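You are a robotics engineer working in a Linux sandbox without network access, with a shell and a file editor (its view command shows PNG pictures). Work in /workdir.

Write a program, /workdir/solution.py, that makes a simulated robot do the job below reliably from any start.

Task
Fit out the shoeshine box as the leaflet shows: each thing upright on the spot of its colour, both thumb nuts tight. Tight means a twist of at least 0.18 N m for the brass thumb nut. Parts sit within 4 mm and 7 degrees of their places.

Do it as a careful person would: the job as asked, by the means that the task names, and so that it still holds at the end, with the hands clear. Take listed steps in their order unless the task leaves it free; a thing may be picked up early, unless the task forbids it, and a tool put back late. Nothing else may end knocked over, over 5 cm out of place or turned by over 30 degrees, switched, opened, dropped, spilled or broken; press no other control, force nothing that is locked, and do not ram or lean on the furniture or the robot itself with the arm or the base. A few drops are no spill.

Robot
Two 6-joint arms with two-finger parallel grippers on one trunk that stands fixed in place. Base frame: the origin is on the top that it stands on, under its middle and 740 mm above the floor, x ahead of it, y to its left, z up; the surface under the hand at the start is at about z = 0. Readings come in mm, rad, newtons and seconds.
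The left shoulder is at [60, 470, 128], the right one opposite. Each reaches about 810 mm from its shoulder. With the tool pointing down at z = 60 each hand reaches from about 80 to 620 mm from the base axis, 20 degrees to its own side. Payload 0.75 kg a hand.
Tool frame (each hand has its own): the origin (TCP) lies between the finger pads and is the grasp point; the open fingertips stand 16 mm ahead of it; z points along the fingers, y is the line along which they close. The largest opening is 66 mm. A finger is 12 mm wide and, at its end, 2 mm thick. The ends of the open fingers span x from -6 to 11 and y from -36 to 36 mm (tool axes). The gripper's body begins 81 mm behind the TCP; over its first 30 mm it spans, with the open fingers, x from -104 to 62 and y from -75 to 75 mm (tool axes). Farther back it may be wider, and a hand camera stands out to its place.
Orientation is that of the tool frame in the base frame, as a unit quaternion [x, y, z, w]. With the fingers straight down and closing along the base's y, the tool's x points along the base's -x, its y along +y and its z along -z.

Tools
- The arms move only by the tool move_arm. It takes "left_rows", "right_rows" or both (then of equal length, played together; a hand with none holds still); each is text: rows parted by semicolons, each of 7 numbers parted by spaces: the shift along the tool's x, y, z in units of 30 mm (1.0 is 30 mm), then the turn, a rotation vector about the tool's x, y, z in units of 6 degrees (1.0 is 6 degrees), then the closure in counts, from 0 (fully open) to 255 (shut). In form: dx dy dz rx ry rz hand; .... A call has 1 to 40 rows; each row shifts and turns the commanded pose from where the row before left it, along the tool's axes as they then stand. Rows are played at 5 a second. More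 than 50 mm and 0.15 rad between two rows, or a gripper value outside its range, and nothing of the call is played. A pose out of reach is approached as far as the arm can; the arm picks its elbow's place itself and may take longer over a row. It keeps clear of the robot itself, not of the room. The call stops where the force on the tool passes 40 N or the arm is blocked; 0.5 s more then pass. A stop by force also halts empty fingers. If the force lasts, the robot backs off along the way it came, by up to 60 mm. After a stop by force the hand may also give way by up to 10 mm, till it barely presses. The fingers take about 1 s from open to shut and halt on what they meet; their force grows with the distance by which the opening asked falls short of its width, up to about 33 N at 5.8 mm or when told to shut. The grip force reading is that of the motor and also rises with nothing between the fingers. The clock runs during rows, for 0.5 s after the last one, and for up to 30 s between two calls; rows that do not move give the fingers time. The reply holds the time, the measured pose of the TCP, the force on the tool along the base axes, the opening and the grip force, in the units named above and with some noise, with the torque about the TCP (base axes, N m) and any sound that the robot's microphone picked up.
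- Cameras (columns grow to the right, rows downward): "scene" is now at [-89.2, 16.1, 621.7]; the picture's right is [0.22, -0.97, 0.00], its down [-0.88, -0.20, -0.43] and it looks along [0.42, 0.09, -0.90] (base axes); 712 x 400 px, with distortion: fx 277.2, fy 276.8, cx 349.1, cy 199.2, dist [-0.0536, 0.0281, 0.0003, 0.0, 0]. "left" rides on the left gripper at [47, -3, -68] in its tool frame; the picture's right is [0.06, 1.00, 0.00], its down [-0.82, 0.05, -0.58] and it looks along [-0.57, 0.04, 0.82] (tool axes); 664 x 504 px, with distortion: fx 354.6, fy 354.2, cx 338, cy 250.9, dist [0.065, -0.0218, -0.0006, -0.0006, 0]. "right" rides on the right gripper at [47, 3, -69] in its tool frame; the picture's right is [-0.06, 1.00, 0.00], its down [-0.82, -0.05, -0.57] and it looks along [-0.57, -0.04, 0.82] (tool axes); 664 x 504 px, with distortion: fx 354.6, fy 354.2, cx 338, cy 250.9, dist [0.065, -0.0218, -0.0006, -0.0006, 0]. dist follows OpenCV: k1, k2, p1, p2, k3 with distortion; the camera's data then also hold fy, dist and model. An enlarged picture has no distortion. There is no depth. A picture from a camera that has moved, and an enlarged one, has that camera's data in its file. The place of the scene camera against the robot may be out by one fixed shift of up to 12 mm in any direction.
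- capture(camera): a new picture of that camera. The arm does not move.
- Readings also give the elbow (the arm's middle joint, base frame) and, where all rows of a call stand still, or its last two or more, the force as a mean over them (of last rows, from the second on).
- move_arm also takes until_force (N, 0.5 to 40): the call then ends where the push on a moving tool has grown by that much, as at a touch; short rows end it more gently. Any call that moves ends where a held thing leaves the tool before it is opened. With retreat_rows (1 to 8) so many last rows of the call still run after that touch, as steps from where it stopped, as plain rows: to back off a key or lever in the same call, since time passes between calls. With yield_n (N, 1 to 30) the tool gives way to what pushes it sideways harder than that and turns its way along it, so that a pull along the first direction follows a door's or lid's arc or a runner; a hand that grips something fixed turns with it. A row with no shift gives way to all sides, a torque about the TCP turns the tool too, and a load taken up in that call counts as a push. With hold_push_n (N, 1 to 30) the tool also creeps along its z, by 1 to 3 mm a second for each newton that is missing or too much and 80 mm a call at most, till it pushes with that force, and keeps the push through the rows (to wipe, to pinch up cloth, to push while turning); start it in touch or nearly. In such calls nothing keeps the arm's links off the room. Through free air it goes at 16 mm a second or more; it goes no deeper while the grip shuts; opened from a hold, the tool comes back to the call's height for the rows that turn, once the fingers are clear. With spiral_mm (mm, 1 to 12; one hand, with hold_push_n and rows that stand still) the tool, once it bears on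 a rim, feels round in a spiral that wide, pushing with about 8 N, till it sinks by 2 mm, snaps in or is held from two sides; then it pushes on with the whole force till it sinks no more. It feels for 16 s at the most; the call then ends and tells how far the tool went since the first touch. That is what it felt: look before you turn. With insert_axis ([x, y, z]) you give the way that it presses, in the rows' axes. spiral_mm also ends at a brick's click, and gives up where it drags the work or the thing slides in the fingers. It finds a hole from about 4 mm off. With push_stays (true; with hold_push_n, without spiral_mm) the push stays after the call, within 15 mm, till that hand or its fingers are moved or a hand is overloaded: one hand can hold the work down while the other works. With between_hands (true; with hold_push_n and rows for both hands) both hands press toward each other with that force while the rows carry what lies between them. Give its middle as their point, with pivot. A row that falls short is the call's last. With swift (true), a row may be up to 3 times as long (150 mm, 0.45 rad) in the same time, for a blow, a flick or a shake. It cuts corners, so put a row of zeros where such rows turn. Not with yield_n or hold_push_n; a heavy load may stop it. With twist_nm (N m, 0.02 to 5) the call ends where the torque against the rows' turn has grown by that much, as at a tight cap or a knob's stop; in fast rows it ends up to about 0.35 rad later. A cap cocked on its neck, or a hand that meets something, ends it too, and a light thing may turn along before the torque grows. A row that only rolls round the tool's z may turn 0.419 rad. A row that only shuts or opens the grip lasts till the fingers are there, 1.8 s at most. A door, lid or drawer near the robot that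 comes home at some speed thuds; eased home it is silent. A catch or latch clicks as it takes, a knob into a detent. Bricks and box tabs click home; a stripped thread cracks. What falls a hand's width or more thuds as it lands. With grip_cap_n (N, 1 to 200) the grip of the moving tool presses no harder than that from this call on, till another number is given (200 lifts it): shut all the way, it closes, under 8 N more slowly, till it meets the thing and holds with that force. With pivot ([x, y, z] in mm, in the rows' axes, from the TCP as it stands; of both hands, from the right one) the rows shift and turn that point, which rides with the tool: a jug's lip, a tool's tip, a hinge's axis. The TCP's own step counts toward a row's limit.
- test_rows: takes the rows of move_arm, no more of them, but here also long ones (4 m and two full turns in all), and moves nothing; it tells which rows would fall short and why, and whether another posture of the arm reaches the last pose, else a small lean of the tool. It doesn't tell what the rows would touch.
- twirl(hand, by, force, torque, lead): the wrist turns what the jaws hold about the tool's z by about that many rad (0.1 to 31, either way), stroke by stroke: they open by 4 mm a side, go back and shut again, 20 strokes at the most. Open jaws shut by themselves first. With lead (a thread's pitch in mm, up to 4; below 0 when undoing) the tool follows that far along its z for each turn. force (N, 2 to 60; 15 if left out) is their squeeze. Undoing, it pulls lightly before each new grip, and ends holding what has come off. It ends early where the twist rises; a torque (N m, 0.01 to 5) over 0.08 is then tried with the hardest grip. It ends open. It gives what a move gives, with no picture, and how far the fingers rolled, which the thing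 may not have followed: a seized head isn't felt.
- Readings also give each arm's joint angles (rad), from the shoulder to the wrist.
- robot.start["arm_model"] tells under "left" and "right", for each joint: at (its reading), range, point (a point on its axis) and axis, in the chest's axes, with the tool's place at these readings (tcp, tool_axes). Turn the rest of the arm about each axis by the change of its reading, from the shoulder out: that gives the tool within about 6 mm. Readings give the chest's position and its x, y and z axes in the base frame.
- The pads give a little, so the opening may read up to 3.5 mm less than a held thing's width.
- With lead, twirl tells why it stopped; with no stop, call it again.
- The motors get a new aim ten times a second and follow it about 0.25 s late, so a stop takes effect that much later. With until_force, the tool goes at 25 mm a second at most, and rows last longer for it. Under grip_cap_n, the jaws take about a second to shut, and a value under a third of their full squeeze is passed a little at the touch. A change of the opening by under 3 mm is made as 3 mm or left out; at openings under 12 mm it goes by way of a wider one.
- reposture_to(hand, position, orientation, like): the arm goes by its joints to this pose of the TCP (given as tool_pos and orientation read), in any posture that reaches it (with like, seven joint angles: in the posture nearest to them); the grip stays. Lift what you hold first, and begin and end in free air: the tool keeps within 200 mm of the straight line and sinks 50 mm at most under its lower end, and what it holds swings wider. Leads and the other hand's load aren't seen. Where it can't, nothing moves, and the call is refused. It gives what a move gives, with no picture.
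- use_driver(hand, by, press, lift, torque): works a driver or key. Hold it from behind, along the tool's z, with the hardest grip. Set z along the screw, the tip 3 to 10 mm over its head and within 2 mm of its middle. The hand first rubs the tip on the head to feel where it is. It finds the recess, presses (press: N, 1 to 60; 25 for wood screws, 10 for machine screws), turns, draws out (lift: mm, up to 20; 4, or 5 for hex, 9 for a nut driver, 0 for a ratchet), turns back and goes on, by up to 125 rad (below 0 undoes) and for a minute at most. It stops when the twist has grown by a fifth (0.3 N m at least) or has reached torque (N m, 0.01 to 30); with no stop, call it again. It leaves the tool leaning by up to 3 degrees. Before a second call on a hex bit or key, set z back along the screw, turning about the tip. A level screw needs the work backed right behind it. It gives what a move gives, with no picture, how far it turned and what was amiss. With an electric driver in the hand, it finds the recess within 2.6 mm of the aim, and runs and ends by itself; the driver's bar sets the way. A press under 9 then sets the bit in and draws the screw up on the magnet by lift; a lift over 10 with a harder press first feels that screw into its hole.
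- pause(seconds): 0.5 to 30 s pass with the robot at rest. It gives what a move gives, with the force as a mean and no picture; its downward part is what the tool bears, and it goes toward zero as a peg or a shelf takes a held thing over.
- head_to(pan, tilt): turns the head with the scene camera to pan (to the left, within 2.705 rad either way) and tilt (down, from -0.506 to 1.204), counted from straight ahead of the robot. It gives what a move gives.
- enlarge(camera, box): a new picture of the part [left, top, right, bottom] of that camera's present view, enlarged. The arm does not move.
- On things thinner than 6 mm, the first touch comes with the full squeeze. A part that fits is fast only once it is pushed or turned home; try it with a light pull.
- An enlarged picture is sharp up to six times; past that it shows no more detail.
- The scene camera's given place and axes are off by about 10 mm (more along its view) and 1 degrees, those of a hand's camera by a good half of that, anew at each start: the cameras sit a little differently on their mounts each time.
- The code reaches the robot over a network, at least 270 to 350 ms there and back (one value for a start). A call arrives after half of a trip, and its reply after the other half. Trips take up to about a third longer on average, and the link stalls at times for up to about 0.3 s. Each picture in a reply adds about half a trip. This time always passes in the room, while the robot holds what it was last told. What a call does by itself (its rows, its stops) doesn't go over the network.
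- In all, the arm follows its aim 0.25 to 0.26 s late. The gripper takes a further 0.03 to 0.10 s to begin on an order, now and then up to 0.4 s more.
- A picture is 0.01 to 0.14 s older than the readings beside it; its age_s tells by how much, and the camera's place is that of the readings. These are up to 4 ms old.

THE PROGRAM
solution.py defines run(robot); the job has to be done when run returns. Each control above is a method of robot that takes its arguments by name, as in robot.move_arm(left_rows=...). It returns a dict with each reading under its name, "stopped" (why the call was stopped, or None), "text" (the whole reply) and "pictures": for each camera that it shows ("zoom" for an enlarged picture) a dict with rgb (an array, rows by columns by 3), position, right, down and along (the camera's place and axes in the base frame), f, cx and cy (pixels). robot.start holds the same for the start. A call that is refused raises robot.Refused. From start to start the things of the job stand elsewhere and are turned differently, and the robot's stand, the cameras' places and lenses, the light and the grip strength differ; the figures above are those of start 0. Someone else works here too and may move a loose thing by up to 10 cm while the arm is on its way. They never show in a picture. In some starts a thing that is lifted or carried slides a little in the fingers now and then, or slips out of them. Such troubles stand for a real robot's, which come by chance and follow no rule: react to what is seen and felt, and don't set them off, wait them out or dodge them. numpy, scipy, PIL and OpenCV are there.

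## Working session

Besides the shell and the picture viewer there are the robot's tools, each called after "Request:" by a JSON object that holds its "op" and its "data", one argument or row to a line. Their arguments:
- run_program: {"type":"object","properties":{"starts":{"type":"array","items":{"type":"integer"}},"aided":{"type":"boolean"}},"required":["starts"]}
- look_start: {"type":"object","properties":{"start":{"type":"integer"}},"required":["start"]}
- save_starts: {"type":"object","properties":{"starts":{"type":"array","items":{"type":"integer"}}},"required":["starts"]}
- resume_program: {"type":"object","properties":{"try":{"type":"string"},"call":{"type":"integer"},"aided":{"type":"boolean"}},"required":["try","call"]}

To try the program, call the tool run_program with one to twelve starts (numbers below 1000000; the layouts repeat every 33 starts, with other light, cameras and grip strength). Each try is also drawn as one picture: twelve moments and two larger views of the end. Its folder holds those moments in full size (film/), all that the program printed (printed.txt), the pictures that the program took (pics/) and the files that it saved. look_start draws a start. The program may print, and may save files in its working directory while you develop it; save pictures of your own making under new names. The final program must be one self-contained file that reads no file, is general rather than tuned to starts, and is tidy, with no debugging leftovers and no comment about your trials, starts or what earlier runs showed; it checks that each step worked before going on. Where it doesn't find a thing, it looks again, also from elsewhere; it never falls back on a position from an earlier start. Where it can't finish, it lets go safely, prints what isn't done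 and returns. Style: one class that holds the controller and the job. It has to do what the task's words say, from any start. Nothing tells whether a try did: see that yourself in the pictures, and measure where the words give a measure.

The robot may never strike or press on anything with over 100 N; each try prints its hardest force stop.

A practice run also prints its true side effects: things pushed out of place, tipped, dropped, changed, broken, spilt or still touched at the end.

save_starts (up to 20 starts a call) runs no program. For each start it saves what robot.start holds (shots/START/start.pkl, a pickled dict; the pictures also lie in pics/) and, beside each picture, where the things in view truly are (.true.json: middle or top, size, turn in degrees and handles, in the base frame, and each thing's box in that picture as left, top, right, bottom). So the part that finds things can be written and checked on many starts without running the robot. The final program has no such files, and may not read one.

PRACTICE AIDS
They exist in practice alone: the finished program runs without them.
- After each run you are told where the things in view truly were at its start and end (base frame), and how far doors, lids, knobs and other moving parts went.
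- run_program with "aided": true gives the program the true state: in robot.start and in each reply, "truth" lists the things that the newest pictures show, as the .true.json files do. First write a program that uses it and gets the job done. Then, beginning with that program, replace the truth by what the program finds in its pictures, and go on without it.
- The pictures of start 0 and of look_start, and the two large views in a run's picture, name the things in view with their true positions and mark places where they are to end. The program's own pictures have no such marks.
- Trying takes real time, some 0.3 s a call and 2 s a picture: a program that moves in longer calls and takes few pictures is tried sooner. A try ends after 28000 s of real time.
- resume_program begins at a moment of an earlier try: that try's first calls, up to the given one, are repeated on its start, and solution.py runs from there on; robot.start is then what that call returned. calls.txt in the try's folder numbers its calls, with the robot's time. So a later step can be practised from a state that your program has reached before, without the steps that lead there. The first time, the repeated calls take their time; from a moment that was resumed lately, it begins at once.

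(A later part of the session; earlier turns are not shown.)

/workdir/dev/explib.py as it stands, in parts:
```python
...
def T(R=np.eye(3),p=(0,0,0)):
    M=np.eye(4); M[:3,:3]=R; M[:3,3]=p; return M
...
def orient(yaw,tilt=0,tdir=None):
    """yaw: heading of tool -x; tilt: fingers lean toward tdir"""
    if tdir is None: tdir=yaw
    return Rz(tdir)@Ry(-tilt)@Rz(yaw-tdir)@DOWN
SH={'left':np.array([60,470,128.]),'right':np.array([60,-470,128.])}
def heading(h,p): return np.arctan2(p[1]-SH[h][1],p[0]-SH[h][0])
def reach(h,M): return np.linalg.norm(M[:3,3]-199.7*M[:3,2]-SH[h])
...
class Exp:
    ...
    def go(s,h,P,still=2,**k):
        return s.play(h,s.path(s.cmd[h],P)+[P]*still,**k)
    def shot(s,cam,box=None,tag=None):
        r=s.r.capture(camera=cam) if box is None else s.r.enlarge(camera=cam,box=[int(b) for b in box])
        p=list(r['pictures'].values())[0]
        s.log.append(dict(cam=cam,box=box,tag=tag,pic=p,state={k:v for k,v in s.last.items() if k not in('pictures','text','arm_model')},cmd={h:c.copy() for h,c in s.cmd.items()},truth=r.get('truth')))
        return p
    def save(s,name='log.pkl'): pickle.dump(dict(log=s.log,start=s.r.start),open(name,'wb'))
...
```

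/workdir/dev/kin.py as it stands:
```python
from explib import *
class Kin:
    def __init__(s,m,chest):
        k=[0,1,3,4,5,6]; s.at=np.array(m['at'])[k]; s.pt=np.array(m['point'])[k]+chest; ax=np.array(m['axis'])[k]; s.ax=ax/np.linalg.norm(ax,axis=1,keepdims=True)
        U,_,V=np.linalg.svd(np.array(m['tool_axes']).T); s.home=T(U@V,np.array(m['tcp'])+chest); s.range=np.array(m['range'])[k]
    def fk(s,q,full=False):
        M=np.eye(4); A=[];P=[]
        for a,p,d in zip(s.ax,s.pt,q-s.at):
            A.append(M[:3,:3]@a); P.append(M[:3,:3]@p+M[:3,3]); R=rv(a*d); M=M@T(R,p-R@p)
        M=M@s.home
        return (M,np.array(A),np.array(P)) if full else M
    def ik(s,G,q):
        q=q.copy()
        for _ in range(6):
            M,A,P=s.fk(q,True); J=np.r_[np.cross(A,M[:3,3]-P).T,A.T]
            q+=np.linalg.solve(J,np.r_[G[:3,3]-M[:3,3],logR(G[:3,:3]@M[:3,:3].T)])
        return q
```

```bash
cd /workdir; cat dev/vis.py; cat dev/models.py; cat dev/cal21.py
```

```text
import numpy as np, cv2
from scipy.spatial.transform import Rotation as Rot
from scipy.spatial import ConvexHull
from explib import T,rv,logR,inv,Rz,Ry,Rx
COL=dict(table=(150,147,137),dark=(95,58,40),floor=(150,118,80),light=(150,112,65),brass=(160,120,25),blue=(35,80,170),white=(195,197,210),yellow=(180,145,25),
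  black=(35,35,40),red=(165,40,40),green=(45,115,55),sole=(28,55,48),hole=(25,18,14),finger=(25,25,25),rib=(40,40,42))
def block(lo,hi,col,use=True):
    lo=np.array(lo,float);hi=np.array(hi,float)
    pl=np.r_[np.c_[np.eye(3),hi],np.c_[-np.eye(3),-lo]]
    E=[]
    for a in range(3):
        b,c=(a+1)%3,(a+2)%3
        for u in (lo[b],hi[b]):
            for v in (lo[c],hi[c]):
                p=np.zeros(3);q=np.zeros(3);p[a]=lo[a];q[a]=hi[a];p[b]=q[b]=u;p[c]=q[c]=v;E.append((p,q))
    return dict(planes=pl,lines=E if use else [],rings=[],col=col,mid=(lo+hi)/2,rad=np.linalg.norm(hi-lo)/2)
def cone(x,y,z0,z1,r0,r1,col,rings=(0,1),sil=True):
    a=np.arange(24)*np.pi/12; s=(r0-r1)/(z1-z0)
    n=np.c_[np.cos(a),np.sin(a),np.full(24,s)]; b=n@np.array([x,y,z0])+r0*0.996
    k=np.hypot(1,s)
    pl=np.r_[np.c_[n,b]/k,[[0,0,1,z1],[0,0,-1,-z0]]]
    R=[(x,y,z0,r0),(x,y,z1,r1)]
    return dict(planes=pl,lines=[],rings=[R[i] for i in rings],cone=R if sil else None,col=col,mid=np.array([x,y,(z0+z1)/2]),rad=np.hypot(max(r0,r1),(z1-z0)/2))
def disc(x,y,z,r,col): return cone(x,y,z-0.02,z+0.02,r,r,col,(1,),False)
def hull(pts,col,lines=()):
    pts=np.array(pts,float); eq=np.unique(np.round(ConvexHull(pts).equations,6),axis=0); eq[:,3]*=-1
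    m=pts.mean(0)
    return dict(planes=eq,lines=[(pts[i],pts[j]) for i,j in lines],rings=[],col=col,mid=m,rad=np.linalg.norm(pts-m,axis=1).max())
def samples(solids,eye,step,counts=None):
    """points, tangents and solid index of the edges seen from eye (object frame)"""
    P=[];D=[];S=[];C=[]; it=iter(counts) if counts is not None else None
    def cnt(n):
        n=next(it) if it else n
        C.append(n); return n
    for k,s in enumerate(solids):
        L=list(s['lines'])
        if s.get('cone'):
            (x,y,z0,r0),(_,_,z1,r1)=s['cone']; d=np.hypot(eye[0]-x,eye[1]-y); re=r0+(r1-r0)*(eye[2]-z0)/(z1-z0)
            c=np.clip(re/max(d,1e-6),-1,1)
            for sg in (-1,1):
                a=np.arctan2(eye[1]-y,eye[0]-x)+sg*np.arccos(c); u=np.array([np.cos(a),np.sin(a),0])
                L.append((np.array([x,y,z0])+r0*u,np.array([x,y,z1])+r1*u))
        for p,q in L:
            l=np.linalg.norm(q-p); n=cnt(max(1,int(l/step))); t=(np.arange(n)+.5)/n
            P.append(p+np.outer(t,q-p)); D.append(np.tile((q-p)/l,(n,1))); S.append(np.full(n,k))
        for x,y,z,r in s['rings']:
            n=cnt(max(16,int(2*np.pi*r/step))); a=np.arange(n)*2*np.pi/n
            P.append(np.c_[x+r*np.cos(a),y+r*np.sin(a),np.full(n,z)]); D.append(np.c_[-np.sin(a),np.cos(a),np.zeros(n)]); S.append(np.full(n,k))
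    return np.vstack(P),np.vstack(D),np.concatenate(S),C
def cast(bodies,rays):
    """bodies: [(pose in camera, solids)], rays (N,3) with z=1; returns depth, colour, normal"""
    n=len(rays); depth=np.full(n,1e9); col=np.zeros((n,3)); nor=np.zeros((n,3)); who=np.full(n,-1)
    u=rays/np.linalg.norm(rays,axis=1,keepdims=True)
    for b,(M,solids) in enumerate(bodies):
        R=M[:3,:3]; o=-R.T@M[:3,3]; d=rays@R; uu=u@R
        for s in solids:
            c=s['mid']-o; al=uu@c
            i=np.nonzero(c@c-al*al<s['rad']**2+1e-6)[0]
            if not len(i): continue
            A=s['planes'][:,:3]; den=d[i]@A.T; num=s['planes'][:,3]-A@o
            t=num/np.where(np.abs(den)<1e-12,1e-12,den)
            tin=np.where(den<0,t,-1e9); k=tin.argmax(1); t0=tin[np.arange(len(i)),k]; t1=np.where(den>=0,t,1e9).min(1)
            hit=(t0<t1)&(t0>1)&(t0<depth[i]); j=i[hit]
            depth[j]=t0[hit]; col[j]=COL[s['col']]; nor[j]=A[k[hit]]@R.T; who[j]=b
    return depth,col,nor,who
TABLE=[block([-300,-900,-20],[900,900,-0.01],'table',False)]
def view(pic):
    img=pic['rgb']; f=pic['f']; fy=pic.get('fy',f); K=np.array([[f,0,pic['cx']],[0,fy,pic['cy']],[0,0,1]])
    ok=np.ones(img.shape[:2],np.uint8)
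    if 'dist' in pic:
        m1,m2=cv2.initUndistortRectifyMap(K,np.asarray(pic['dist'],float),None,K,img.shape[1::-1],cv2.CV_32FC1)
        img=cv2.remap(img,m1,m2,cv2.INTER_CUBIC,borderMode=cv2.BORDER_REPLICATE); ok=cv2.remap(ok,m1,m2,cv2.INTER_NEAREST)
    R=np.array([pic['right'],pic['down'],pic['along']]).T; U,_,V=np.linalg.svd(R)
    return dict(rgb=img,img=cv2.GaussianBlur(img.astype(np.float32)/20,(0,0),0.7),f=np.array([f,fy]),c=np.array([pic['cx'],pic['cy']]),pose=T(U@V,pic['position']),ok=cv2.erode(ok,np.ones((7,7)),borderValue=0))
def proj(v,X): return X[...,:2]/X[...,2:]*v['f']+v['c']
def unproj(v,uv): return np.c_[(uv-v['c'])/v['f'],np.ones(len(uv))]
def tf(M,P): return P@M[:3,:3].T+M[:3,3]
def edges(v,M,solids,others,px=7,gap=2.0):
    eye=inv(M)[:3,3]; step=px*np.linalg.norm(eye)/v['f'][0]
    P,D,S,C=samples(solids,eye,step); idx=np.arange(len(P))
    X=tf(M,P); X[:,2]=np.maximum(X[:,2],1e-3); uv=proj(v,X); t=proj(v,X+0.1*D@M[:3,:3].T)-uv; tl=np.linalg.norm(t,axis=1)+1e-12
    n=np.c_[-t[:,1],t[:,0]]/tl[:,None]; H,W=v['ok'].shape
    k=(X[:,2]>15)&(uv[:,0]>4)&(uv[:,0]<W-5)&(uv[:,1]>4)&(uv[:,1]<H-5)&(tl>0.025*v['f'][0]/X[:,2])
    k[k]=v['ok'][uv[k,1].astype(int),uv[k,0].astype(int)]>0
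    P,S,X,uv,n,idx=P[k],S[k],X[k],uv[k],n[k],idx[k]; N=len(P)
    off=np.array([-gap,-0.45,0.45,gap])
    d,c,nr,who=cast([(M,solids)]+others,unproj(v,(uv[None]+off[:,None,None]*n[None]).reshape(-1,2)))
    d=d.reshape(4,N);c=c.reshape(4,N,3);nr=nr.reshape(4,N,3);who=who.reshape(4,N)
    tol=1.0+3*X[:,2]/v['f'][0]
    vis=(np.minimum(d[1],d[2])>X[:,2]-tol)
    same=lambda a,b:(np.abs(c[a]-c[b]).sum(1)<1)&((nr[a]*nr[b]).sum(1)>0.8)&(np.abs(d[a]-d[b])<2+12*X[:,2]/v['f'][0])
    k=vis&~same(1,2)&same(0,1)&same(2,3)
    want=(c[3]-c[0])/20; want[(who[0]<0)|(who[3]<0)]=0
    return dict(P=P[k],S=S[k],uv=uv[k],n=n[k],want=want[k],idx=idx[k],C=C,eye=eye,step=step)
def profile(v,uv,n,reach):
    s=np.arange(-reach-2,reach+3,dtype=np.float32); t=np.c_[-n[:,1],n[:,0]]; acc=0
    for a in (-1.5,0,1.5):
        g=((uv+a*t)[:,None]+s[None,:,None]*n[:,None]).astype(np.float32)
        acc=acc+cv2.remap(v['img'],g[...,0],g[...,1],cv2.INTER_LINEAR,borderMode=cv2.BORDER_REPLICATE)
    return (acc[:,2:]-acc[:,:-2])/6
def match(v,uv,n,want,reach,sig):
    g=profile(v,uv,n,reach); m=np.linalg.norm(g,axis=2); wn=np.linalg.norm(want,axis=1,keepdims=True)
    cos=np.einsum('ijk,ik->ij',g,want/np.maximum(wn,1e-6))/np.maximum(m,1e-6)
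    pol=np.where(wn>1,np.clip(0.35+cos,0,1),0.6)[:,1:-1]
    a,b,c=m[:,:-2],m[:,1:-1],m[:,2:]
    peak=(b>=a)&(b>c); pos=np.arange(-reach,reach+1)+np.clip(0.5*(a-c)/np.minimum(a-2*b+c,-1e-6),-.5,.5)
    q=peak*pol*b*b/(b*b+0.25**2)
    sc=q*np.exp(-0.5*(pos/sig)**2); j=sc.argmax(1); i=np.arange(len(j))
    return pos[i,j],q[i,j]*(sc[i,j]>0.02)
def jac(v,M,P,n):
    """d(normal pixel)/d(twist of the object in its own frame: shift, turn)"""
    X=tf(M,P); a=n*v['f']/X[:,2:]; g=np.c_[a,-(a*X[:,:2]).sum(1)/X[:,2]]@M[:3,:3]
    return np.c_[g,np.cross(P,g)]
def ex(d): return T(rv(d[3:6]),d[:3])
def lg(M): return np.r_[M[:3,3],logR(M[:3,:3])]
def track(v,M,solids,others,sched=(8,5,3,2,1.5,1.2,1,1),prior=np.array([30,30,30,.2,.2,.2])):
    for it,sig in enumerate(sched):
        if it in(0,2,4,6): e=edges(v,M,solids,others(M))
        uv=proj(v,tf(M,e['P'])); r,q=match(v,uv,e['n'],e['want'],int(2*sig+1),sig); J=jac(v,M,e['P'],e['n']); d=np.zeros(6)
        for _ in range(4):
            w=q/(1+((r-J@d)/(0.5*sig))**2); H=(J.T*w)@J+np.diag(1/prior**2); d=np.linalg.solve(H,(J.T*w)@r)
        M=M@ex(d)
    e.update(r=r-J@d,q=q,w=w,uv=proj(v,tf(M,e['P'])),H=H)
    return M,e
def draw(v,es,sc=2):
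    im=cv2.resize(v['rgb'][:,:,::-1],None,fx=sc,fy=sc,interpolation=cv2.INTER_CUBIC)
    for e in es:
        for i,u in enumerate(e['uv']):
            good='r' in e and e['q'][i]>0.2 and abs(e['r'][i])<1
            cv2.circle(im,tuple(np.round(((u+.5)*sc-.5)*16).astype(int)),16,(0,255,0) if good else (0,0,255),-1,cv2.LINE_AA,4)
    return im
from vis import *
BOX=dict(ix=116,iy=68,ox=124,oy=76,fz=8,wz=42,px=135.8,py=19.7,pz=118,sx=126,sr=4,sz=146,spx=79,spy=35,spr=22,gx=39,g0=2.9,g1=6.9,gd=6,gz=38,e0=2.9,e1=6.9,ed=6,ez=38)
def box_model(d=BOX):
    ix,iy,ox,oy,fz,wz=[d[k] for k in('ix','iy','ox','oy','fz','wz')]
    S=[block([-ix,-iy,0],[ix,iy,fz],'floor')]
    def B(x0,x1,y0,y1,z0,z1,c='dark'): return block([min(x0,x1),min(y0,y1),z0],[max(x0,x1),max(y0,y1),z1],c)
    for s in(-1,1):
        S+=[B(-ox,ox,s*iy,s*oy,0,wz),B(s*ix,s*ox,-iy,iy,0,wz),B(s*ix,s*d['px'],-d['py'],d['py'],8,d['pz']),cone(s*d['sx'],0,d['pz'],d['sz'],d['sr'],d['sr'],'brass',(0,))]
        for t in(-1,1):
            S.append(B(s*ix,s*(ix-d['ed']),t*d['e0'],t*d['e1'],fz,d['ez']))
            for u in(-1,1): S.append(B(u*d['gx']+t*d['g0'],u*d['gx']+t*d['g1'],s*iy,s*(iy-d['gd']),fz,d['gz']))
    for c,(i,j) in dict(blue=(-1,1),white=(0,1),yellow=(1,1),black=(-1,-1),red=(0,-1),green=(1,-1)).items(): S.append(disc(i*d['spx'],j*d['spy'],fz+0.05,d['spr'],c))
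    return S
FING=dict(xa=-1.,xb=11.,yi=0.,yo=1.5,zt=16.,xA=-19.,xB=21.,yI=3.,yO=23.,zb=-33.)
def finger_model(d,opening):
    S=[]
    for s in(-1,1):
        h=opening/2; k=(d['zt']+62)/(d['zt']-d['zb']); lerp=lambda a,b:a+(b-a)*k
        tip=[[d['xa'],s*(h+d['yi']),d['zt']],[d['xb'],s*(h+d['yi']),d['zt']],[d['xb'],s*(h+d['yo']),d['zt']],[d['xa'],s*(h+d['yo']),d['zt']]]
        base=[[d['xA'],s*(h+d['yI']),d['zb']],[d['xB'],s*(h+d['yI']),d['zb']],[d['xB'],s*(h+d['yO']),d['zb']],[d['xA'],s*(h+d['yO']),d['zb']]]
        pts=np.array(tip+base); ext=pts[:4]+(pts[4:]-pts[:4])*k
        so=hull(np.r_[pts[:4],ext],'finger'); so['lines']=[(pts[0],pts[1]),(pts[1],pts[2]),(pts[0],pts[4]),(pts[2],pts[2]+(pts[6]-pts[2])*.8)]
        S.append(so)
    return S
import pickle
from models import *
from kin import *
from scipy.optimize import least_squares
SC=np.array([1,1,1,.01,.01,.01])
def true_tool(K,q,p):
    M,A,P=K.fk(q,True); g=np.array([0,0,-1.]); mom=lambda j,c:A[j]@np.cross(c-P[j],g)/300
    dq=p[:6].copy(); dq[1]+=p[6]*mom(1,P[4])+p[7]*mom(1,P[2]); dq[2]+=p[8]*mom(2,P[4]); dq[3]+=p[9]*mom(3,M[:3,3]); dq[4]+=p[9]*mom(4,M[:3,3])
    o=T(p=K.pt[1]); return o@ex(p[16:22]*SC)@inv(o)@K.fk(q+dq*.01)
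def calib():
    D,am,W=pickle.load(open('fit3.pkl','rb')); out={}
    for h in('left','right'):
        K=Kin(am[h],np.array([0,0,128.])); d=[x for x in D if x['cam']==h]
        mount=ex(np.median([lg(inv(read(x['state'],h))@x['pose']) for x in d],0))
        Q=[K.ik(x['pose']@inv(mount),np.array(x['state'][h+'_joint angles'])[[0,1,3,4,5,6]]) for x in d]
        def errs(p): return np.array([lg(inv(x['M'])@inv(true_tool(K,q,p)@ex(p[10:16]*SC)@mount)@W) for x,q in zip(d,Q)])
        def res(p): return np.r_[(errs(p)*[1,1,1,200,200,200]).ravel()/0.2,p/np.r_[[3]*6,[1]*4,4,4,4,1,1,.01,2,2,2,1,1,1]]
        r=least_squares(res,np.zeros(22),loss='soft_l1'); E=errs(r.x); print(h,E[:,:3].std(0),np.degrees(E[:,3:].std(0)),r.x)
        out[h]=dict(K=K,p=r.x,mount=ex(r.x[10:16]*SC)@mount,nom=mount)
    return out,W
if __name__=='__main__': pickle.dump(calib(),open('cal21.pkl','wb'))
```

View /workdir/tmp/id_009_start21.png

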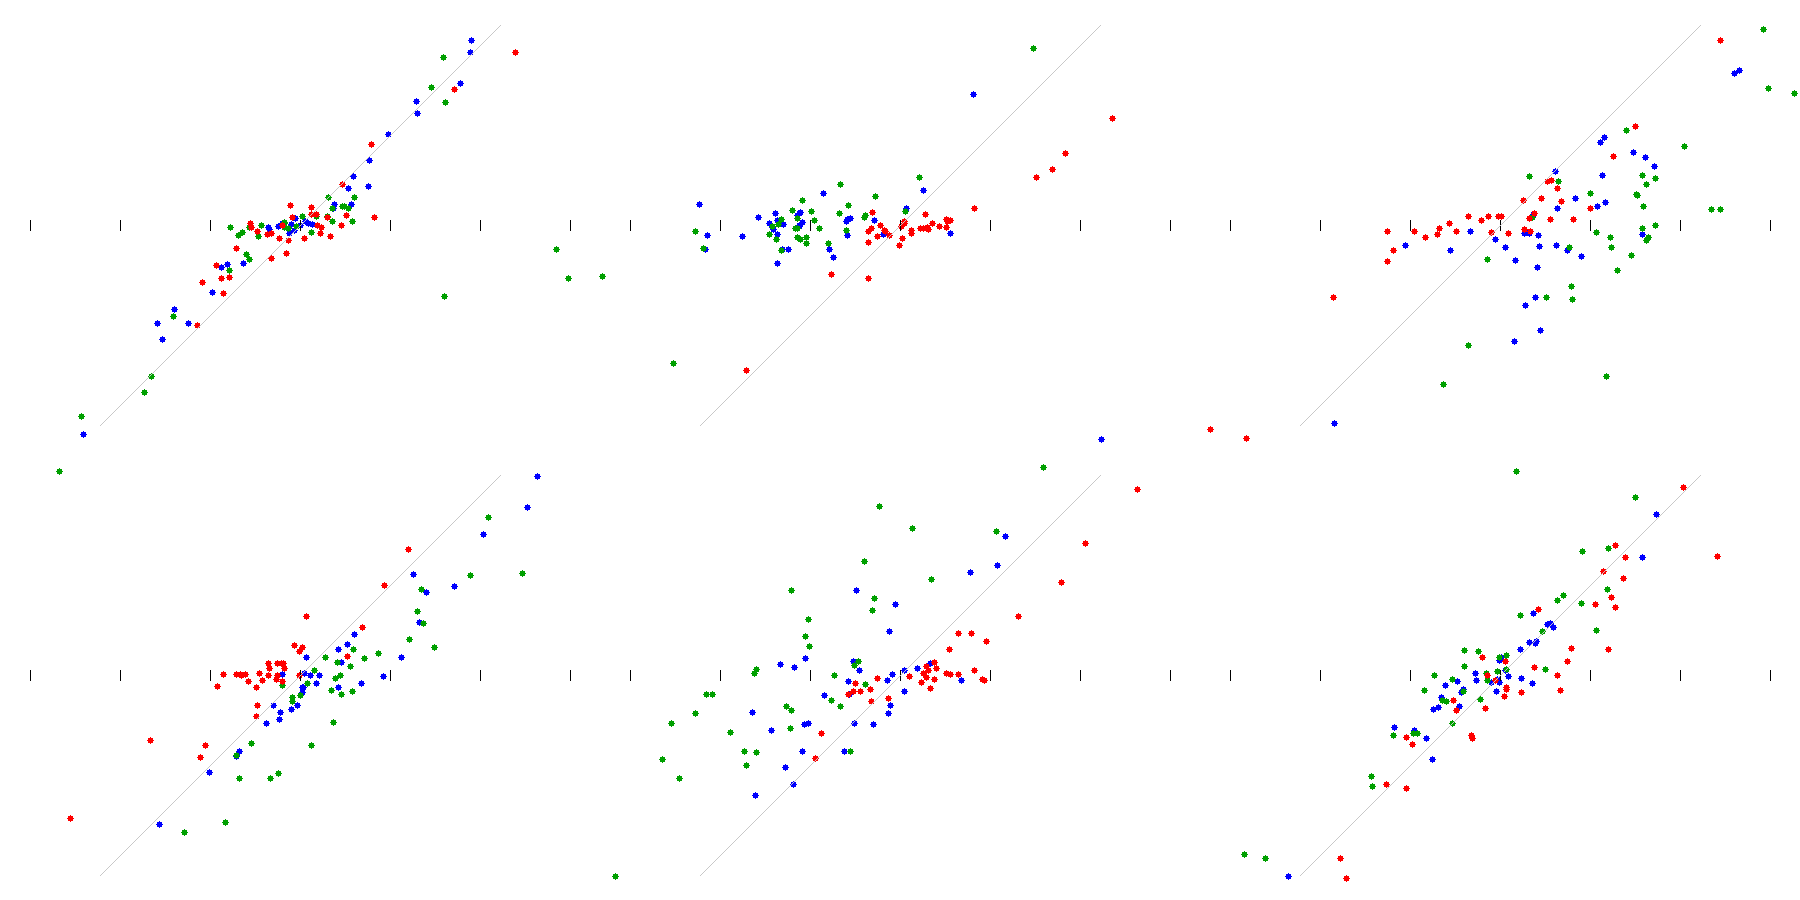

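```bash
cd /workdir; cat dev/e3.py dev/id1.py; cat dev/ba.py
```

```text
def run(robot):
    e=Exp(robot); rng=np.random.default_rng(0); out=[]
    e.go('right',T(orient(0.3),[300,-420,260]))
    h='left'; K=Kin(robot.start['arm_model'][h],np.array(robot.start['chest position']))
    jq=lambda r:np.array(r[h+'_joint angles'])[[0,1,3,4,5,6]]
    def rec(r,tag): out.append(dict(tag=tag,t=r['time'],cmd=e.cmd[h].copy(),read=read(r,h),q=jq(r),f=r[h+'_contact_force'],fm=r.get(h+'_mean force'),m=r[h+'_moment']))
    for n,P in enumerate([T(orient(-1.57),[330,30,190]),T(orient(-1.2,0.5),[330,-100,190]),T(orient(-0.8),[250,300,150])]):
        r=e.go(h,P,still=3); rec(r,(n,'go'))
        for i in range(3): rec(robot.pause(seconds=[0.5,2,6][i]),(n,'pause'))
        q0=K.ik(P,jq(r)); dq=np.zeros(6)
        for i in range(36):
            dq=0.6*dq+rng.normal(0,[0.012,0.006,0.003][i//12],6)
            rec(e.play(h,[K.fk(q0+dq)]*3),(n,'step'))
        for amp in (0.005,0.009,0.014):
            e.go(h,T(p=rng.normal(0,8,3))@P,still=0)
            rec(e.play(h,[P]+[K.fk(q0+amp*(-1)**k*(1-k/12)) for k in range(12)]+[P]*2),(n,'dither%g'%amp))
        pickle.dump((out,robot.start['arm_model']),open('id.pkl','wb'))
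import sys
from kin import *
for f in sys.argv[1:]:
    out,am=pickle.load(open(f,'rb')); K=Kin(am['left'],np.array([0,0,128.]))
    for o in out:
        o['qr']=K.ik(o['read'],o['q']); o['qc']=K.ik(o['cmd'],o['q']); M,A,P=K.fk(o['qr'],True); J=np.r_[np.cross(A,M[:3,3]-P).T/1000,A.T]
        o['tau']=J.T@np.r_[o['fm'] or o['f'],o['m']]; o['e']=(o['qc']-o['qr'])*1000
        if o['tag'][1]!='step': print(o['tag'],o['t'],o['e'],o['tau'],o['read'][:3,3]-o['cmd'][:3,3])
    for n in range(3):
        s=[o for o in out if o['tag']==(n,'step')]; E=np.array([o['e'] for o in s]); Tq=np.array([o['tau'] for o in s])
        print(n,'emin',E.min(0),'emax',E.max(0))
        for j in range(6):
            a=np.polyfit(E[:,j],Tq[:,j],1); print('   j',j,'Kp %.1f off %.2f res %.3f (%.2f mrad)'%(a[0]*1000,a[1],np.std(Tq[:,j]-np.polyval(a,E[:,j])),np.std(Tq[:,j]-np.polyval(a,E[:,j]))/abs(a[0])))
    im=np.full((900,1800,3),255,np.uint8)
    for n in range(3):
        s=[o for o in out if o['tag']==(n,'step')]
        for a,b in zip(s,s[1:]):
            for j in range(6):
                x=(b['qc'][j]-a['qr'][j])*1000; y=(b['qr'][j]-a['qr'][j])*1000; ox=300+600*(j%3); oy=225+450*(j//3)
                cv2.circle(im,(int(ox+x*9),int(oy-y*9)),3,[(255,0,0),(0,160,0),(0,0,255)][n],-1)
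                for t in range(-30,31,10): cv2.line(im,(ox+t*9,oy-5),(ox+t*9,oy+5),0,1)
                cv2.line(im,(ox-200,oy+200),(ox+200,oy-200),(200,200,200),1)
    cv2.imwrite('../tmp/id_%s.png'%f.split('/')[-2],im)
from models import *
def bundle(views,Ms,fn,d,free,others=lambda k,M:[(M,TABLE)],sched=(6,4,3,2,1.5,1,1,1),prior=np.array([30,30,30,.2,.2,.2]),dsig=3.):
    d=dict(d); Ms=list(Ms)
    for sig in sched:
        S=fn(d); Sp=[fn({**d,k:d[k]+0.01}) for k in free]; n=len(free); HH=np.eye(n)/dsig**2; bb=np.zeros(n); keep=[]; es=[]
        for k,(v,M) in enumerate(zip(views,Ms)):
            e=edges(v,M,S,others(k,M)); r,q=match(v,e['uv'],e['n'],e['want'],int(2*sig+1),sig); J=jac(v,M,e['P'],e['n'])
            Jd=np.array([((samples(s,e['eye'],e['step'],e['C'])[0][e['idx']]-e['P'])/0.01*J[:,:3]).sum(1) for s in Sp]).T
            w=q/(1+(r/(0.7*sig))**2); A=(J.T*w)@J+np.diag(1/prior**2); B=(J.T*w)@Jd; Ai=np.linalg.inv(A); a=(J.T*w)@r
            HH+=(Jd.T*w)@Jd-B.T@Ai@B; bb+=(Jd.T*w)@r-B.T@Ai@a; keep.append((Ai,a,B)); e.update(r=r,q=q); es.append(e)
        dd=np.linalg.solve(HH,bb)
        for k,x in zip(free,dd): d[k]+=x
        Ms=[M@ex(Ai@(a-B@dd)) for M,(Ai,a,B) in zip(Ms,keep)]
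        r=np.concatenate([e['r'] for e in es]);q=np.concatenate([e['q'] for e in es]); g=(q>.2)&(abs(r)<1)
        print(sig,'inl %.3f rms %.3f'%(g.mean(),np.sqrt(np.mean(r[g]**2))))
    sd=np.sqrt(np.diag(np.linalg.inv(HH)))
    print(', '.join('%s=%.2f(%.2f)'%(k,d[k],s) for k,s in zip(free,sd)))
    return d,Ms,es
```

View /workdir/start0/pics/000_scene.png

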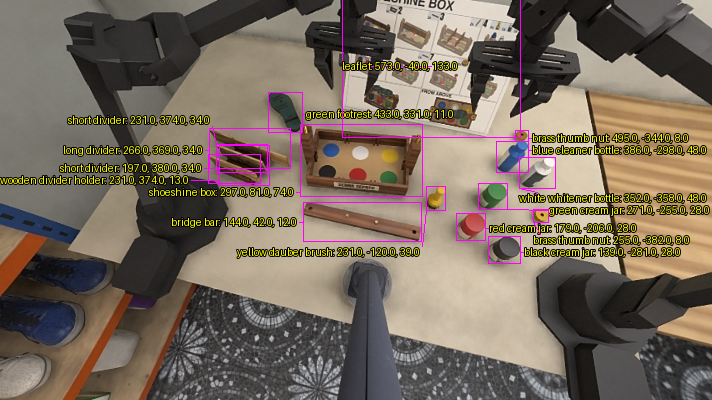

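```bash
cd /workdir/dev; python id1.py ../runs/009_start21/id.pkl | cut -c1-200; head -30 ../runs/009_start21/calls.txt | cut -c1-200; ls -la ../runs/009_start21
```

```text
(0, 'go') 6.9 [ 1.09  1.57  1.66  1.97 -3.71 -6.26] [ 0.02  1.16  2.39  0.04  1.82 -0.03] [0.5 1.  1.3]
(0, 'pause') 8.2 [ 0.23  0.44  3.96  3.94 -5.35 -6.78] [ 0.1   0.83  2.14  0.07  1.75 -0.03] [0.5 0.9 1.4]
(0, 'pause') 11.0 [ 0.2  -0.84  6.2   3.95 -6.31 -6.81] [-0.09  0.77  1.91 -0.01  1.56 -0.  ] [0.6 0.7 1.4]
(0, 'pause') 17.8 [-0.04 -2.91  9.14  3.95 -7.18 -7.05] [ 0.    0.56  1.43  0.04  1.21 -0.  ] [0.7 0.3 1.2]
(0, 'dither0.005') 73.1 [ -1.86 -11.89   0.84   2.04   2.34   0.67] [-0.08 -0.87 -2.06 -0.02 -1.61 -0.  ] [ 0.2 -1.4 -5.9]
(0, 'dither0.009') 77.9 [  0.4  -19.27  14.43   0.62  -9.71  -1.53] [0.25 1.02 1.13 0.08 0.55 0.  ] [ 1.  -1.  -5.7]
(0, 'dither0.014') 82.7 [ -2.11  -9.53  21.41   1.5  -14.29  -1.05] [ 0.34  0.73  1.65  0.16  1.32 -0.  ] [-0.2 -1.2  1.4]
(1, 'go') 85.1 [ -2.57   4.1    0.02   2.7  -12.38  -2.  ] [ 0.09  1.19  2.48  0.01  2.18 -0.01] [-2.1  1.7  1.4]
(1, 'pause') 86.4 [-2.22  6.41 -4.65  1.71 -7.38 -1.41] [0.02 0.82 2.1  0.01 1.95 0.  ] [-2.   1.6  1.5]
(1, 'pause') 89.2 [-2.13  3.99  0.05  1.7  -9.66 -1.42] [0.02 0.74 1.88 0.05 1.75 0.04] [-1.8  1.3  1.6]
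(1, 'pause') 95.9 [ -2.86   2.29   2.95   4.88 -10.1   -2.46] [ 0.07  0.52  1.39  0.02  1.31 -0.03] [-1.5  1.   1.6]
(1, 'dither0.005') 151.7 [ -3.79 -13.8   12.1    7.18 -11.38  -1.79] [-0.2   1.15  1.68 -0.08  1.19 -0.02] [-0.8 -0.8 -5.1]
(1, 'dither0.009') 156.5 [-1.63 -8.2   9.29  7.74 -5.35 -4.2 ] [-0.48 -1.19 -1.78 -0.08 -1.27  0.  ] [ 0.7 -0.5 -2.1]
(1, 'dither0.014') 161.3 [ -0.49 -10.57  -0.86   5.69   3.67  -5.31] [-0.4  -1.16 -2.45 -0.1  -2.02  0.03] [ 1.2 -0.7 -6.7]
(2, 'go') 165.5 [-0.73 -5.7   3.28 -5.86 10.68  2.03] [ 0.06 -0.15 -1.38  0.   -0.95 -0.02] [ 1.5 -3.1 -0.5]
(2, 'pause') 166.8 [-0.4  -5.09  2.4  -5.87 10.96  2.36] [ 0.07 -0.01 -1.17  0.01 -0.91 -0.01] [ 1.4 -2.9 -0.6]
(2, 'pause') 169.6 [-0.6  -3.88  1.32 -5.86 10.83  2.16] [ 0.04  0.07 -0.99  0.01 -0.81 -0.  ] [ 1.1 -2.7 -0.6]
(2, 'pause') 176.3 [ 0.37 -2.16 -0.55 -6.54  9.08  1.48] [ 0.04  0.04 -0.8   0.   -0.65 -0.  ] [ 0.5 -2.  -0.7]
(2, 'dither0.005') 231.7 [-0.86  7.47 -4.5  -3.26  0.21  1.15] [ 0.05  0.22  0.78  0.03  0.15 -0.02] [-1.6  0.3  0.6]
(2, 'dither0.009') 236.5 [ 1.12  3.52 -1.03 -3.26  0.69  4.98] [-0.14  0.14 -0.74 -0.12 -0.59 -0.02] [-0.4 -0.1  0.6]
(2, 'dither0.014') 241.3 [-1.39  7.49 -4.88 -4.54  3.12 -3.48] [-0.1   0.13  0.88 -0.01  0.31  0.02] [-1.5 -0.3  0.5]
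0 emin [ -4.93 -24.62  -8.19  -1.99 -14.46  -5.92] emax [ 3.48  6.5  16.91  9.43  7.44  4.54]
   j 0 Kp -29.5 off -0.05 res 0.113 (3.84 mrad)
   j 1 Kp 10.3 off 0.29 res 0.640 (62.00 mrad)
   j 2 Kp 40.9 off -0.27 res 1.275 (31.15 mrad)
   j 3 Kp -4.2 off -0.00 res 0.062 (14.70 mrad)
   j 4 Kp -84.9 off -0.43 res 0.916 (10.78 mrad)
   j 5 Kp -1.4 off -0.00 res 0.019 (13.55 mrad)
1 emin [ -7.49 -42.71  -2.13  -0.7  -21.51  -8.37] emax [ 5.39  5.23 29.13 13.53  3.02  5.79]
   j 0 Kp -3.9 off -0.03 res 0.119 (30.87 mrad)
   j 1 Kp -37.8 off -0.20 res 0.699 (18.51 mrad)
   j 2 Kp 86.1 off -0.82 res 1.040 (12.08 mrad)
   j 3 Kp -4.2 off 0.01 res 0.061 (14.36 mrad)
   j 4 Kp -103.6 off -0.96 res 0.801 (7.73 mrad)
   j 5 Kp -3.0 off -0.00 res 0.027 (8.97 mrad)
2 emin [ -5.76  -4.41 -11.74  -9.54  -4.1   -3.92] emax [ 7.36 11.82  8.22  3.28 10.01 11.1 ]
   j 0 Kp -10.0 off 0.03 res 0.069 (6.90 mrad)
   j 1 Kp -28.2 off 0.17 res 0.296 (10.47 mrad)
   j 2 Kp -126.9 off -0.47 res 0.525 (4.14 mrad)
   j 3 Kp -4.9 off 0.01 res 0.065 (13.27 mrad)
   j 4 Kp -75.3 off -0.11 res 0.353 (4.69 mrad)
   j 5 Kp 1.3 off -0.00 res 0.021 (15.55 mrad)
1 2.9 s move_arm
2 6.9 s move_arm
3 8.2 s pause
4 11.0 s pause
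5 17.8 s pause
6 19.1 s move_arm
7 20.6 s move_arm
8 22.0 s move_arm
9 23.4 s move_arm
10 24.8 s move_arm
11 26.2 s move_arm
12 27.6 s move_arm
13 29.0 s move_arm
14 30.4 s move_arm
15 31.8 s move_arm
16 33.2 s move_arm
17 34.6 s move_arm
18 36.0 s move_arm
19 37.4 s move_arm
20 38.8 s move_arm
21 40.2 s move_arm
22 41.6 s move_arm
23 43.0 s move_arm
24 44.4 s move_arm
25 45.8 s move_arm
26 47.2 s move_arm
27 48.6 s move_arm
28 50.0 s move_arm
29 51.4 s move_arm
30 52.8 s move_arm
total 1336
drwxr-xr-x  4 agent agent    4096 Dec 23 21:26 .
drwxr-xr-x 11 agent agent    4096 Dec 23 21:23 ..
-rw-r--r--  1 agent agent    2728 Jan  1  1970 calls.txt
drwxr-xr-x  2 agent agent    4096 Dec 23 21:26 film
-rw-r--r--  1 agent agent 1267610 Jan  1  1970 film.png
-rw-r--r--  1 agent agent   69592 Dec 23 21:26 id.pkl
drwxr-xr-x  2 agent agent    4096 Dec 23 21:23 pics
-rw-r--r--  1 agent agent       0 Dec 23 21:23 printed.txt
-rw-r--r--  1 agent agent    5028 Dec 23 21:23 solution.py
```

```bash
cd /workdir/dev; cat > /tmp/v.py <<'E'
import pickle,cv2,numpy as np
L=pickle.load(open('../runs/006_start21/log.pkl','rb'))['log']
for i,x in enumerate(L[:20]): print(i,x['cam'],x['tag'],x['box'] and np.round(x['box']),x['pic']['rgb'].shape,round(x['pic']['f']))
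ims=[cv2.resize(L[i]['pic']['rgb'][:,:,::-1],(534,300),interpolation=cv2.INTER_AREA) for i in range(6,18)]
cv2.imwrite('../tmp/a.png',np.vstack([np.hstack(ims[i:i+3]) for i in range(0,12,3)]))
import json
print(json.dumps(json.load(open('../shots/21/pics/000_scene.true.json')))[:3000])
E
python /tmp/v.py
```

```text
0 scene full None (400, 712, 3) 254
1 scene None [262. 151. 406. 232.] (398, 712, 3) 1239
2 scene None [268. 178. 338. 217.] (398, 712, 3) 2577
3 scene None [252. 160. 329. 202.] (398, 712, 3) 2330
4 scene None [331. 178. 401. 217.] (398, 712, 3) 2582
5 scene None [337. 159. 414. 202.] (398, 712, 3) 2338
6 scene None [166. 186. 277. 248.] (398, 712, 3) 1566
7 scene None [177. 207. 254. 251.] (398, 712, 3) 2268
8 scene None [408. 132. 472. 168.] (398, 712, 3) 2741
9 scene None [431. 161. 501. 200.] (398, 712, 3) 2510
10 scene None [364. 154. 431. 192.] (398, 712, 3) 2642
11 scene None [447. 209. 524. 252.] (398, 712, 3) 2297
12 scene None [347. 246. 431. 292.] (398, 712, 3) 2110
13 scene None [375. 183. 446. 223.] (398, 712, 3) 2490
14 scene None [297. 201. 435. 278.] (398, 712, 3) 1283
15 scene None [231. 156. 302. 196.] (398, 712, 3) 2493
16 scene None [426. 140. 487. 175.] (398, 712, 3) 2839
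17 scene None [182. 211. 257. 253.] (398, 712, 3) 2332
18 left cal None (504, 664, 3) 355
19 left cal None (504, 664, 3) 355
{"time_s": 0.0, "things": [{"name": "shoeshine box", "centre": [323.0, 42.0, 74.0], "size": [272.0, 152.0, 147.0], "yaw": -90.0, "tilt": 0, "foot_top_z": [0.0, 147.0], "box": [332, 147, 445, 226]}, {"name": "long divider", "centre": [252.0, 341.0, 34.0], "size": [230.0, 5.0, 44.0], "yaw": -100.0, "tilt": 0, "foot_top_z": [12.0, 56.0], "box": [237, 163, 310, 202]}, {"name": "short divider", "centre": [183.0, 352.0, 34.0], "size": [134.0, 5.0, 44.0], "yaw": -100.0, "tilt": 0, "foot_top_z": [12.0, 56.0], "box": [234, 188, 282, 216]}, {"name": "short divider", "centre": [217.0, 346.0, 34.0], "size": [134.0, 5.0, 44.0], "yaw": -100.0, "tilt": 0, "foot_top_z": [12.0, 56.0], "box": [242, 178, 288, 205]}, {"name": "blue cleaner bottle", "centre": [481.0, -284.0, 48.0], "size": [40.0, 40.0, 95.0], "yaw": 153.0, "tilt": 0, "foot_top_z": [0.0, 95.0], "box": [492, 154, 518, 180]}, {"name": "white whitener bottle", "centre": [364.0, -334.0, 48.0], "size": [40.0, 40.0, 95.0], "yaw": 134.0, "tilt": 0, "foot_top_z": [0.0, 95.0], "box": [511, 189, 545, 217]}, {"name": "yellow dauber brush", "centre": [398.0, -144.0, 39.0], "size": [34.0, 34.0, 78.0], "yaw": -45.0, "tilt": 0, "foot_top_z": [0.0, 78.0], "box": [444, 167, 463, 191]}, {"name": "black cream jar", "centre": [215.0, -356.0, 28.0], "size": [46.0, 46.0, 56.0], "yaw": 101.0, "tilt": 0, "foot_top_z": [0.0, 56.0], "box": [521, 248, 555, 274]}, {"name": "red cream jar", "centre": [114.0, -96.0, 28.0], "size": [46.0, 46.0, 56.0], "yaw": -167.0, "tilt": 0, "foot_top_z": [0.0, 56.0], "box": [411, 260, 438, 287]}, {"name": "green cream jar", "centre": [299.0, -171.0, 28.0], "size": [46.0, 46.0, 56.0], "yaw": -65.0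, "tilt": 0, "foot_top_z": [0.0, 56.0], "box": [449, 200, 475, 225]}, {"name": "bridge bar", "centre": [197.0, -44.0, 12.0], "size": [280.0, 32.0, 23.0], "yaw": -93.0, "tilt": 0, "foot_top_z": [0.0, 23.0], "box": [352, 217, 462, 263]}, {"name": "green footrest", "centre": [408.0, 255.0, 11.0], "size": [168.0, 61.0, 22.0], "yaw": 177.0, "tilt": 0, "foot_top_z": [0.0, 22.0], "box": [307, 134, 335, 177]}, {"name": "brass thumb nut", "centre": [194.0, -294.0, 8.0], "size": [30.0, 30.0, 16.0], "yaw": 5.0, "tilt": 0, "foot_top_z": [0.0, 16.0], "box": [499, 258, 515, 272]}, {"name": "brass thumb nut", "centre": [487.0, -350.0, 8.0], "size": [30.0, 30.0, 16.0], "yaw": 132.0, "tilt": 0, "foot_top_z": [0.0, 16.0], "box": [517, 171, 529, 181]}, {"name": "leaflet", "centre": [626.0, 36.0, 133.0], "size": [420.0, 193.0, 265.0], "yaw": -88.0, "tilt": 0, "foot_top_z": [0.0, 265.0], "box": [336, 29, 503, 152]}, {"name": "wooden divider holder", "centre": [217.0, 346.0, 13.0], "size": [100.0, 90.0, 26.0], "yaw": -100.0, "tilt": 0, "foot_top_z": [0.0, 26.0], "box": [244, 179, 291, 218]}]}
```

View /workdir/tmp/a.png

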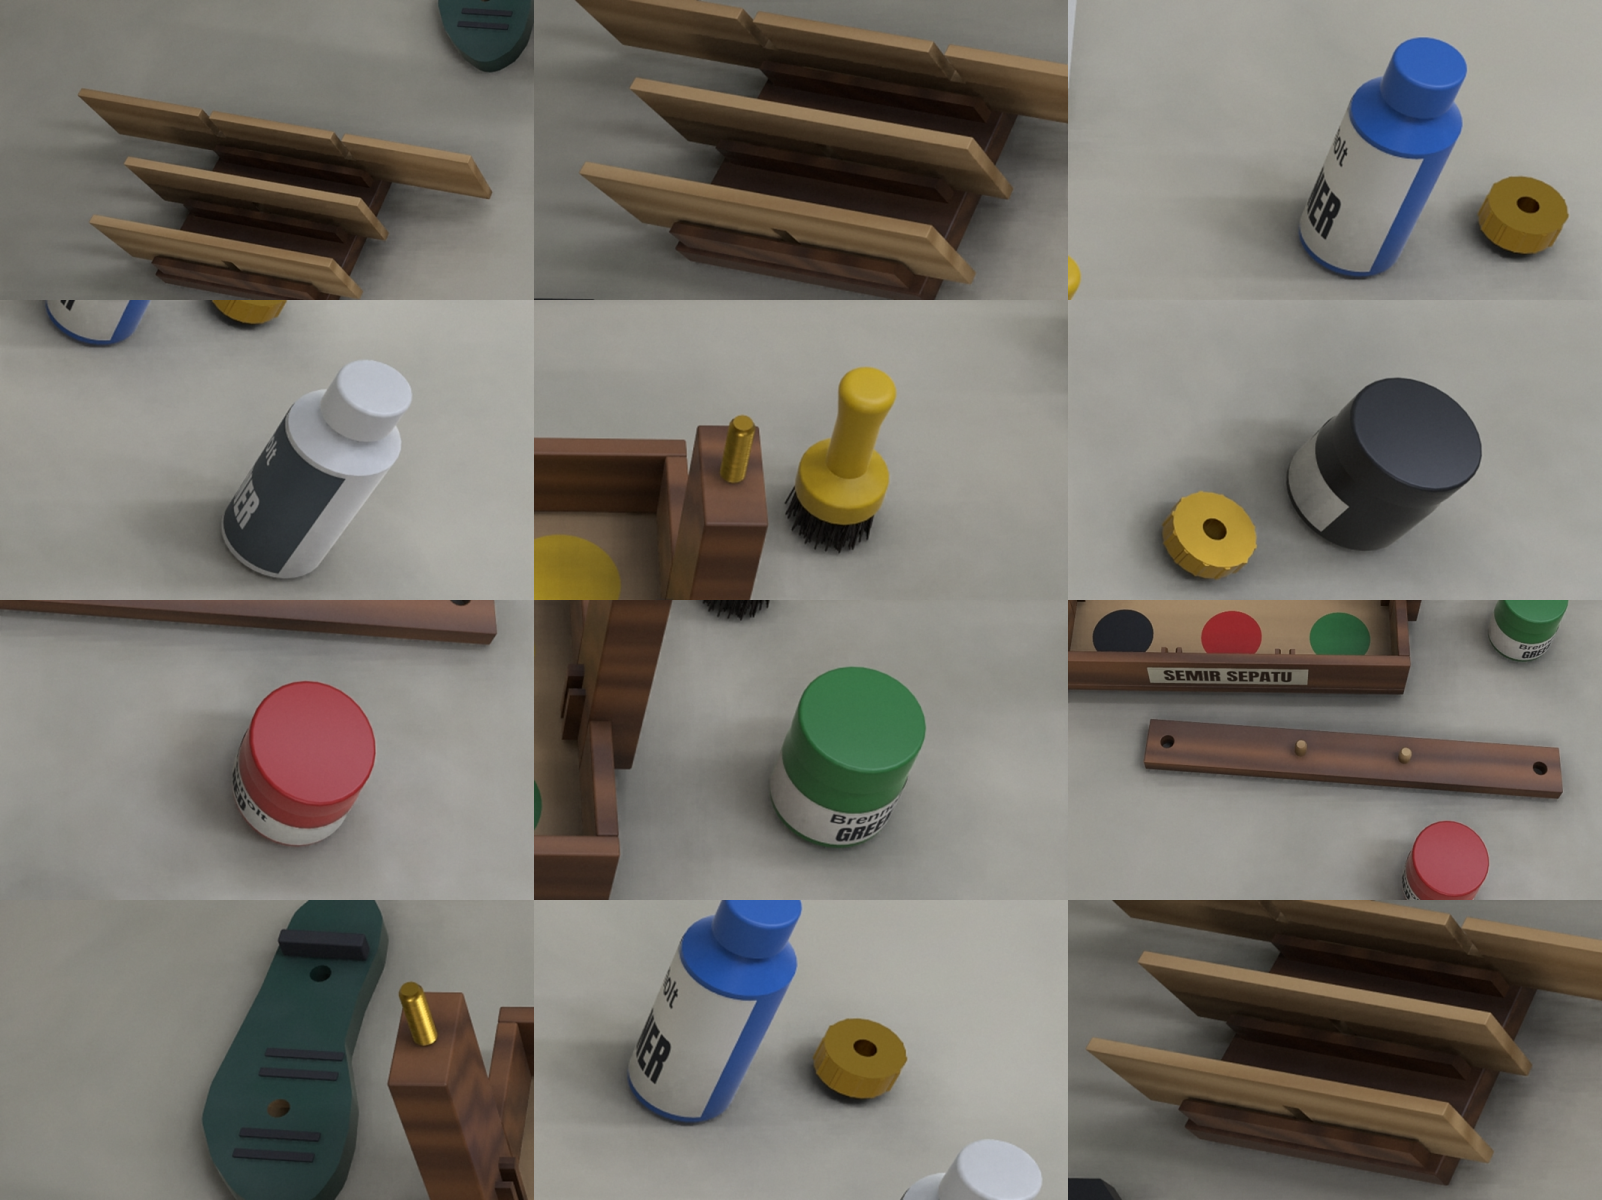

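```bash
cd /workdir/dev; cat > e4.py <<'E'
def run(robot):
    e=Exp(robot)
    e.go('right',T(orient(0.3),[300,-420,300])); e.go('left',T(orient(-0.3),[300,420,300]))
    def look(h,p,half,views,tag,d=290):
        p=np.array(p,float)
        for dy,tilt in views:
            R=orient(heading(h,p)+dy,tilt); P=T(R,p-R@np.array([47-0.57*d,0,-68+0.82*d]))
            k=d
            while P[2,3]<205 if np.hypot(P[0,3]-323,(P[1,3]-42)/1.3)<190 else P[2,3]<140:
                k+=10; P=T(R,p-R@np.array([47-0.57*k,0,-68+0.82*k]))
            if reach(h,P)>595 or np.hypot(*P[:2,3])<170 or np.hypot(*(P[:2,3]-199*P[:2,2]-SH[h][:2]))<110: print('skip',tag,dy,tilt); continue
            e.go(h,T(R,P[:3,3]+[0,0,max(0,230-P[2,3])]),still=0); e.go(h,P)
            w=(half+25)*355/k; e.shot(h,[max(0,338-w),max(0,251-w*.76),min(663,338+w),min(503,251+w*.76)],tag)
            e.go(h,T(R,P[:3,3]+[0,0,max(1,230-P[2,3])]),still=0)
        e.save()
    V=[(-1.0,0.1),(0,0.3),(1.0,0.1),(0,-0.5)]
    look('left',[217,346,30],120,[(-0.9,0),(0,-0.2),(0.8,0.2),(1.5,0.1),(0,-0.55)],'holder')
    look('left',[408,255,10],100,V+[(-1.7,0)],'foot')
    look('left',[197,-44,10],150,[(0,0.3),(-0.9,0),(0,0),(-0.5,-0.2)],'bar')
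    look('left',[323,-70,30],15,[(-0.45,0.1),(-0.45,0.35),(0,0.1)],'endguide')
    look('left',[388,81,30],15,[(0.85,0.1),(0.85,0.35),(0.2,0.1)],'sideguide')
    e.go('left',T(orient(-0.3),[300,420,300]))
    look('right',[364,-334,50],65,V,'white')
    look('right',[398,-144,40],55,[(-0.7,0.1),(0,0.3),(0.7,0.1),(0,-0.4)],'brush')
    look('right',[299,-171,28],45,V,'green')
    look('right',[487,-350,8],15,V+[(0,0.6)],'nut')
    look('right',[197,-8,15],15,[(0,0.3),(0,0.6),(-0.9,0.2)],'peg')
E
cat explib.py e4.py > ../solution.py
```

```text
(no output)
```

Request:
{"op": "run_program", "data": {
  "starts": [21]
}}

```text
start 21: the program ran to its end; ended at 212 s after 147 calls; force stops 0; side effects: none; picture: runs/010_start21/film.png
truly, at the start (base frame, mm): shoeshine box middle [323.0, 42.0, 74.0], turned -90.0 degrees; long divider middle [252.0, 341.0, 34.0], turned -100.0 degrees; short divider middle [183.0, 352.0, 34.0], turned -100.0 degrees; short divider middle [217.0, 346.0, 34.0], turned -100.0 degrees; blue cleaner bottle middle [481.0, -284.0, 48.0], turned 153.0 degrees; white whitener bottle middle [364.0, -334.0, 48.0], turned 134.0 degrees; yellow dauber brush middle [398.0, -144.0, 39.0], turned -45.0 degrees; black cream jar middle [215.0, -356.0, 28.0], turned 101.0 degrees; red cream jar middle [114.0, -96.0, 28.0], turned -167.0 degrees; green cream jar middle [299.0, -171.0, 28.0], turned -65.0 degrees; bridge bar middle [197.0, -44.0, 12.0], turned -93.0 degrees; green footrest middle [408.0, 255.0, 11.0], turned 177.0 degrees; brass thumb nut middle [194.0, -294.0, 8.0], turned 5.0 degrees; brass thumb nut middle [487.0, -350.0, 8.0], turned 132.0 degrees; leaflet middle [626.0, 36.0, 133.0], turned -88.0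 degrees; wooden divider holder middle [217.0, 346.0, 13.0], turned -100.0 degrees
truly, at the end (base frame, mm): shoeshine box middle [323.0, 42.0, 74.0], turned -90.0 degrees; long divider middle [252.0, 341.0, 34.0], turned -100.0 degrees; short divider middle [183.0, 352.0, 34.0], turned -100.0 degrees; short divider middle [217.0, 346.0, 34.0], turned -100.0 degrees; blue cleaner bottle middle [481.0, -284.0, 48.0], turned 153.0 degrees; white whitener bottle middle [364.0, -334.0, 48.0], turned 134.0 degrees; yellow dauber brush middle [398.0, -144.0, 39.0], turned -45.0 degrees; black cream jar middle [215.0, -356.0, 28.0], turned 101.0 degrees; red cream jar middle [114.0, -96.0, 28.0], turned -167.0 degrees; green cream jar middle [299.0, -171.0, 28.0], turned -65.0 degrees; bridge bar middle [197.0, -44.0, 12.0], turned -93.0 degrees; green footrest middle [408.0, 255.0, 11.0], turned 177.0 degrees; brass thumb nut middle [194.0, -294.0, 8.0], turned 5.0 degrees; brass thumb nut middle [487.0, -350.0, 8.0], turned 132.0 degrees; wooden divider holder middle [217.0, 346.0, 13.0], turned -100.0 degrees
skip sideguide 0.85 0.35
skip nut 0 0.6
skip peg 0 0.6
skip peg -0.9 0.2
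```

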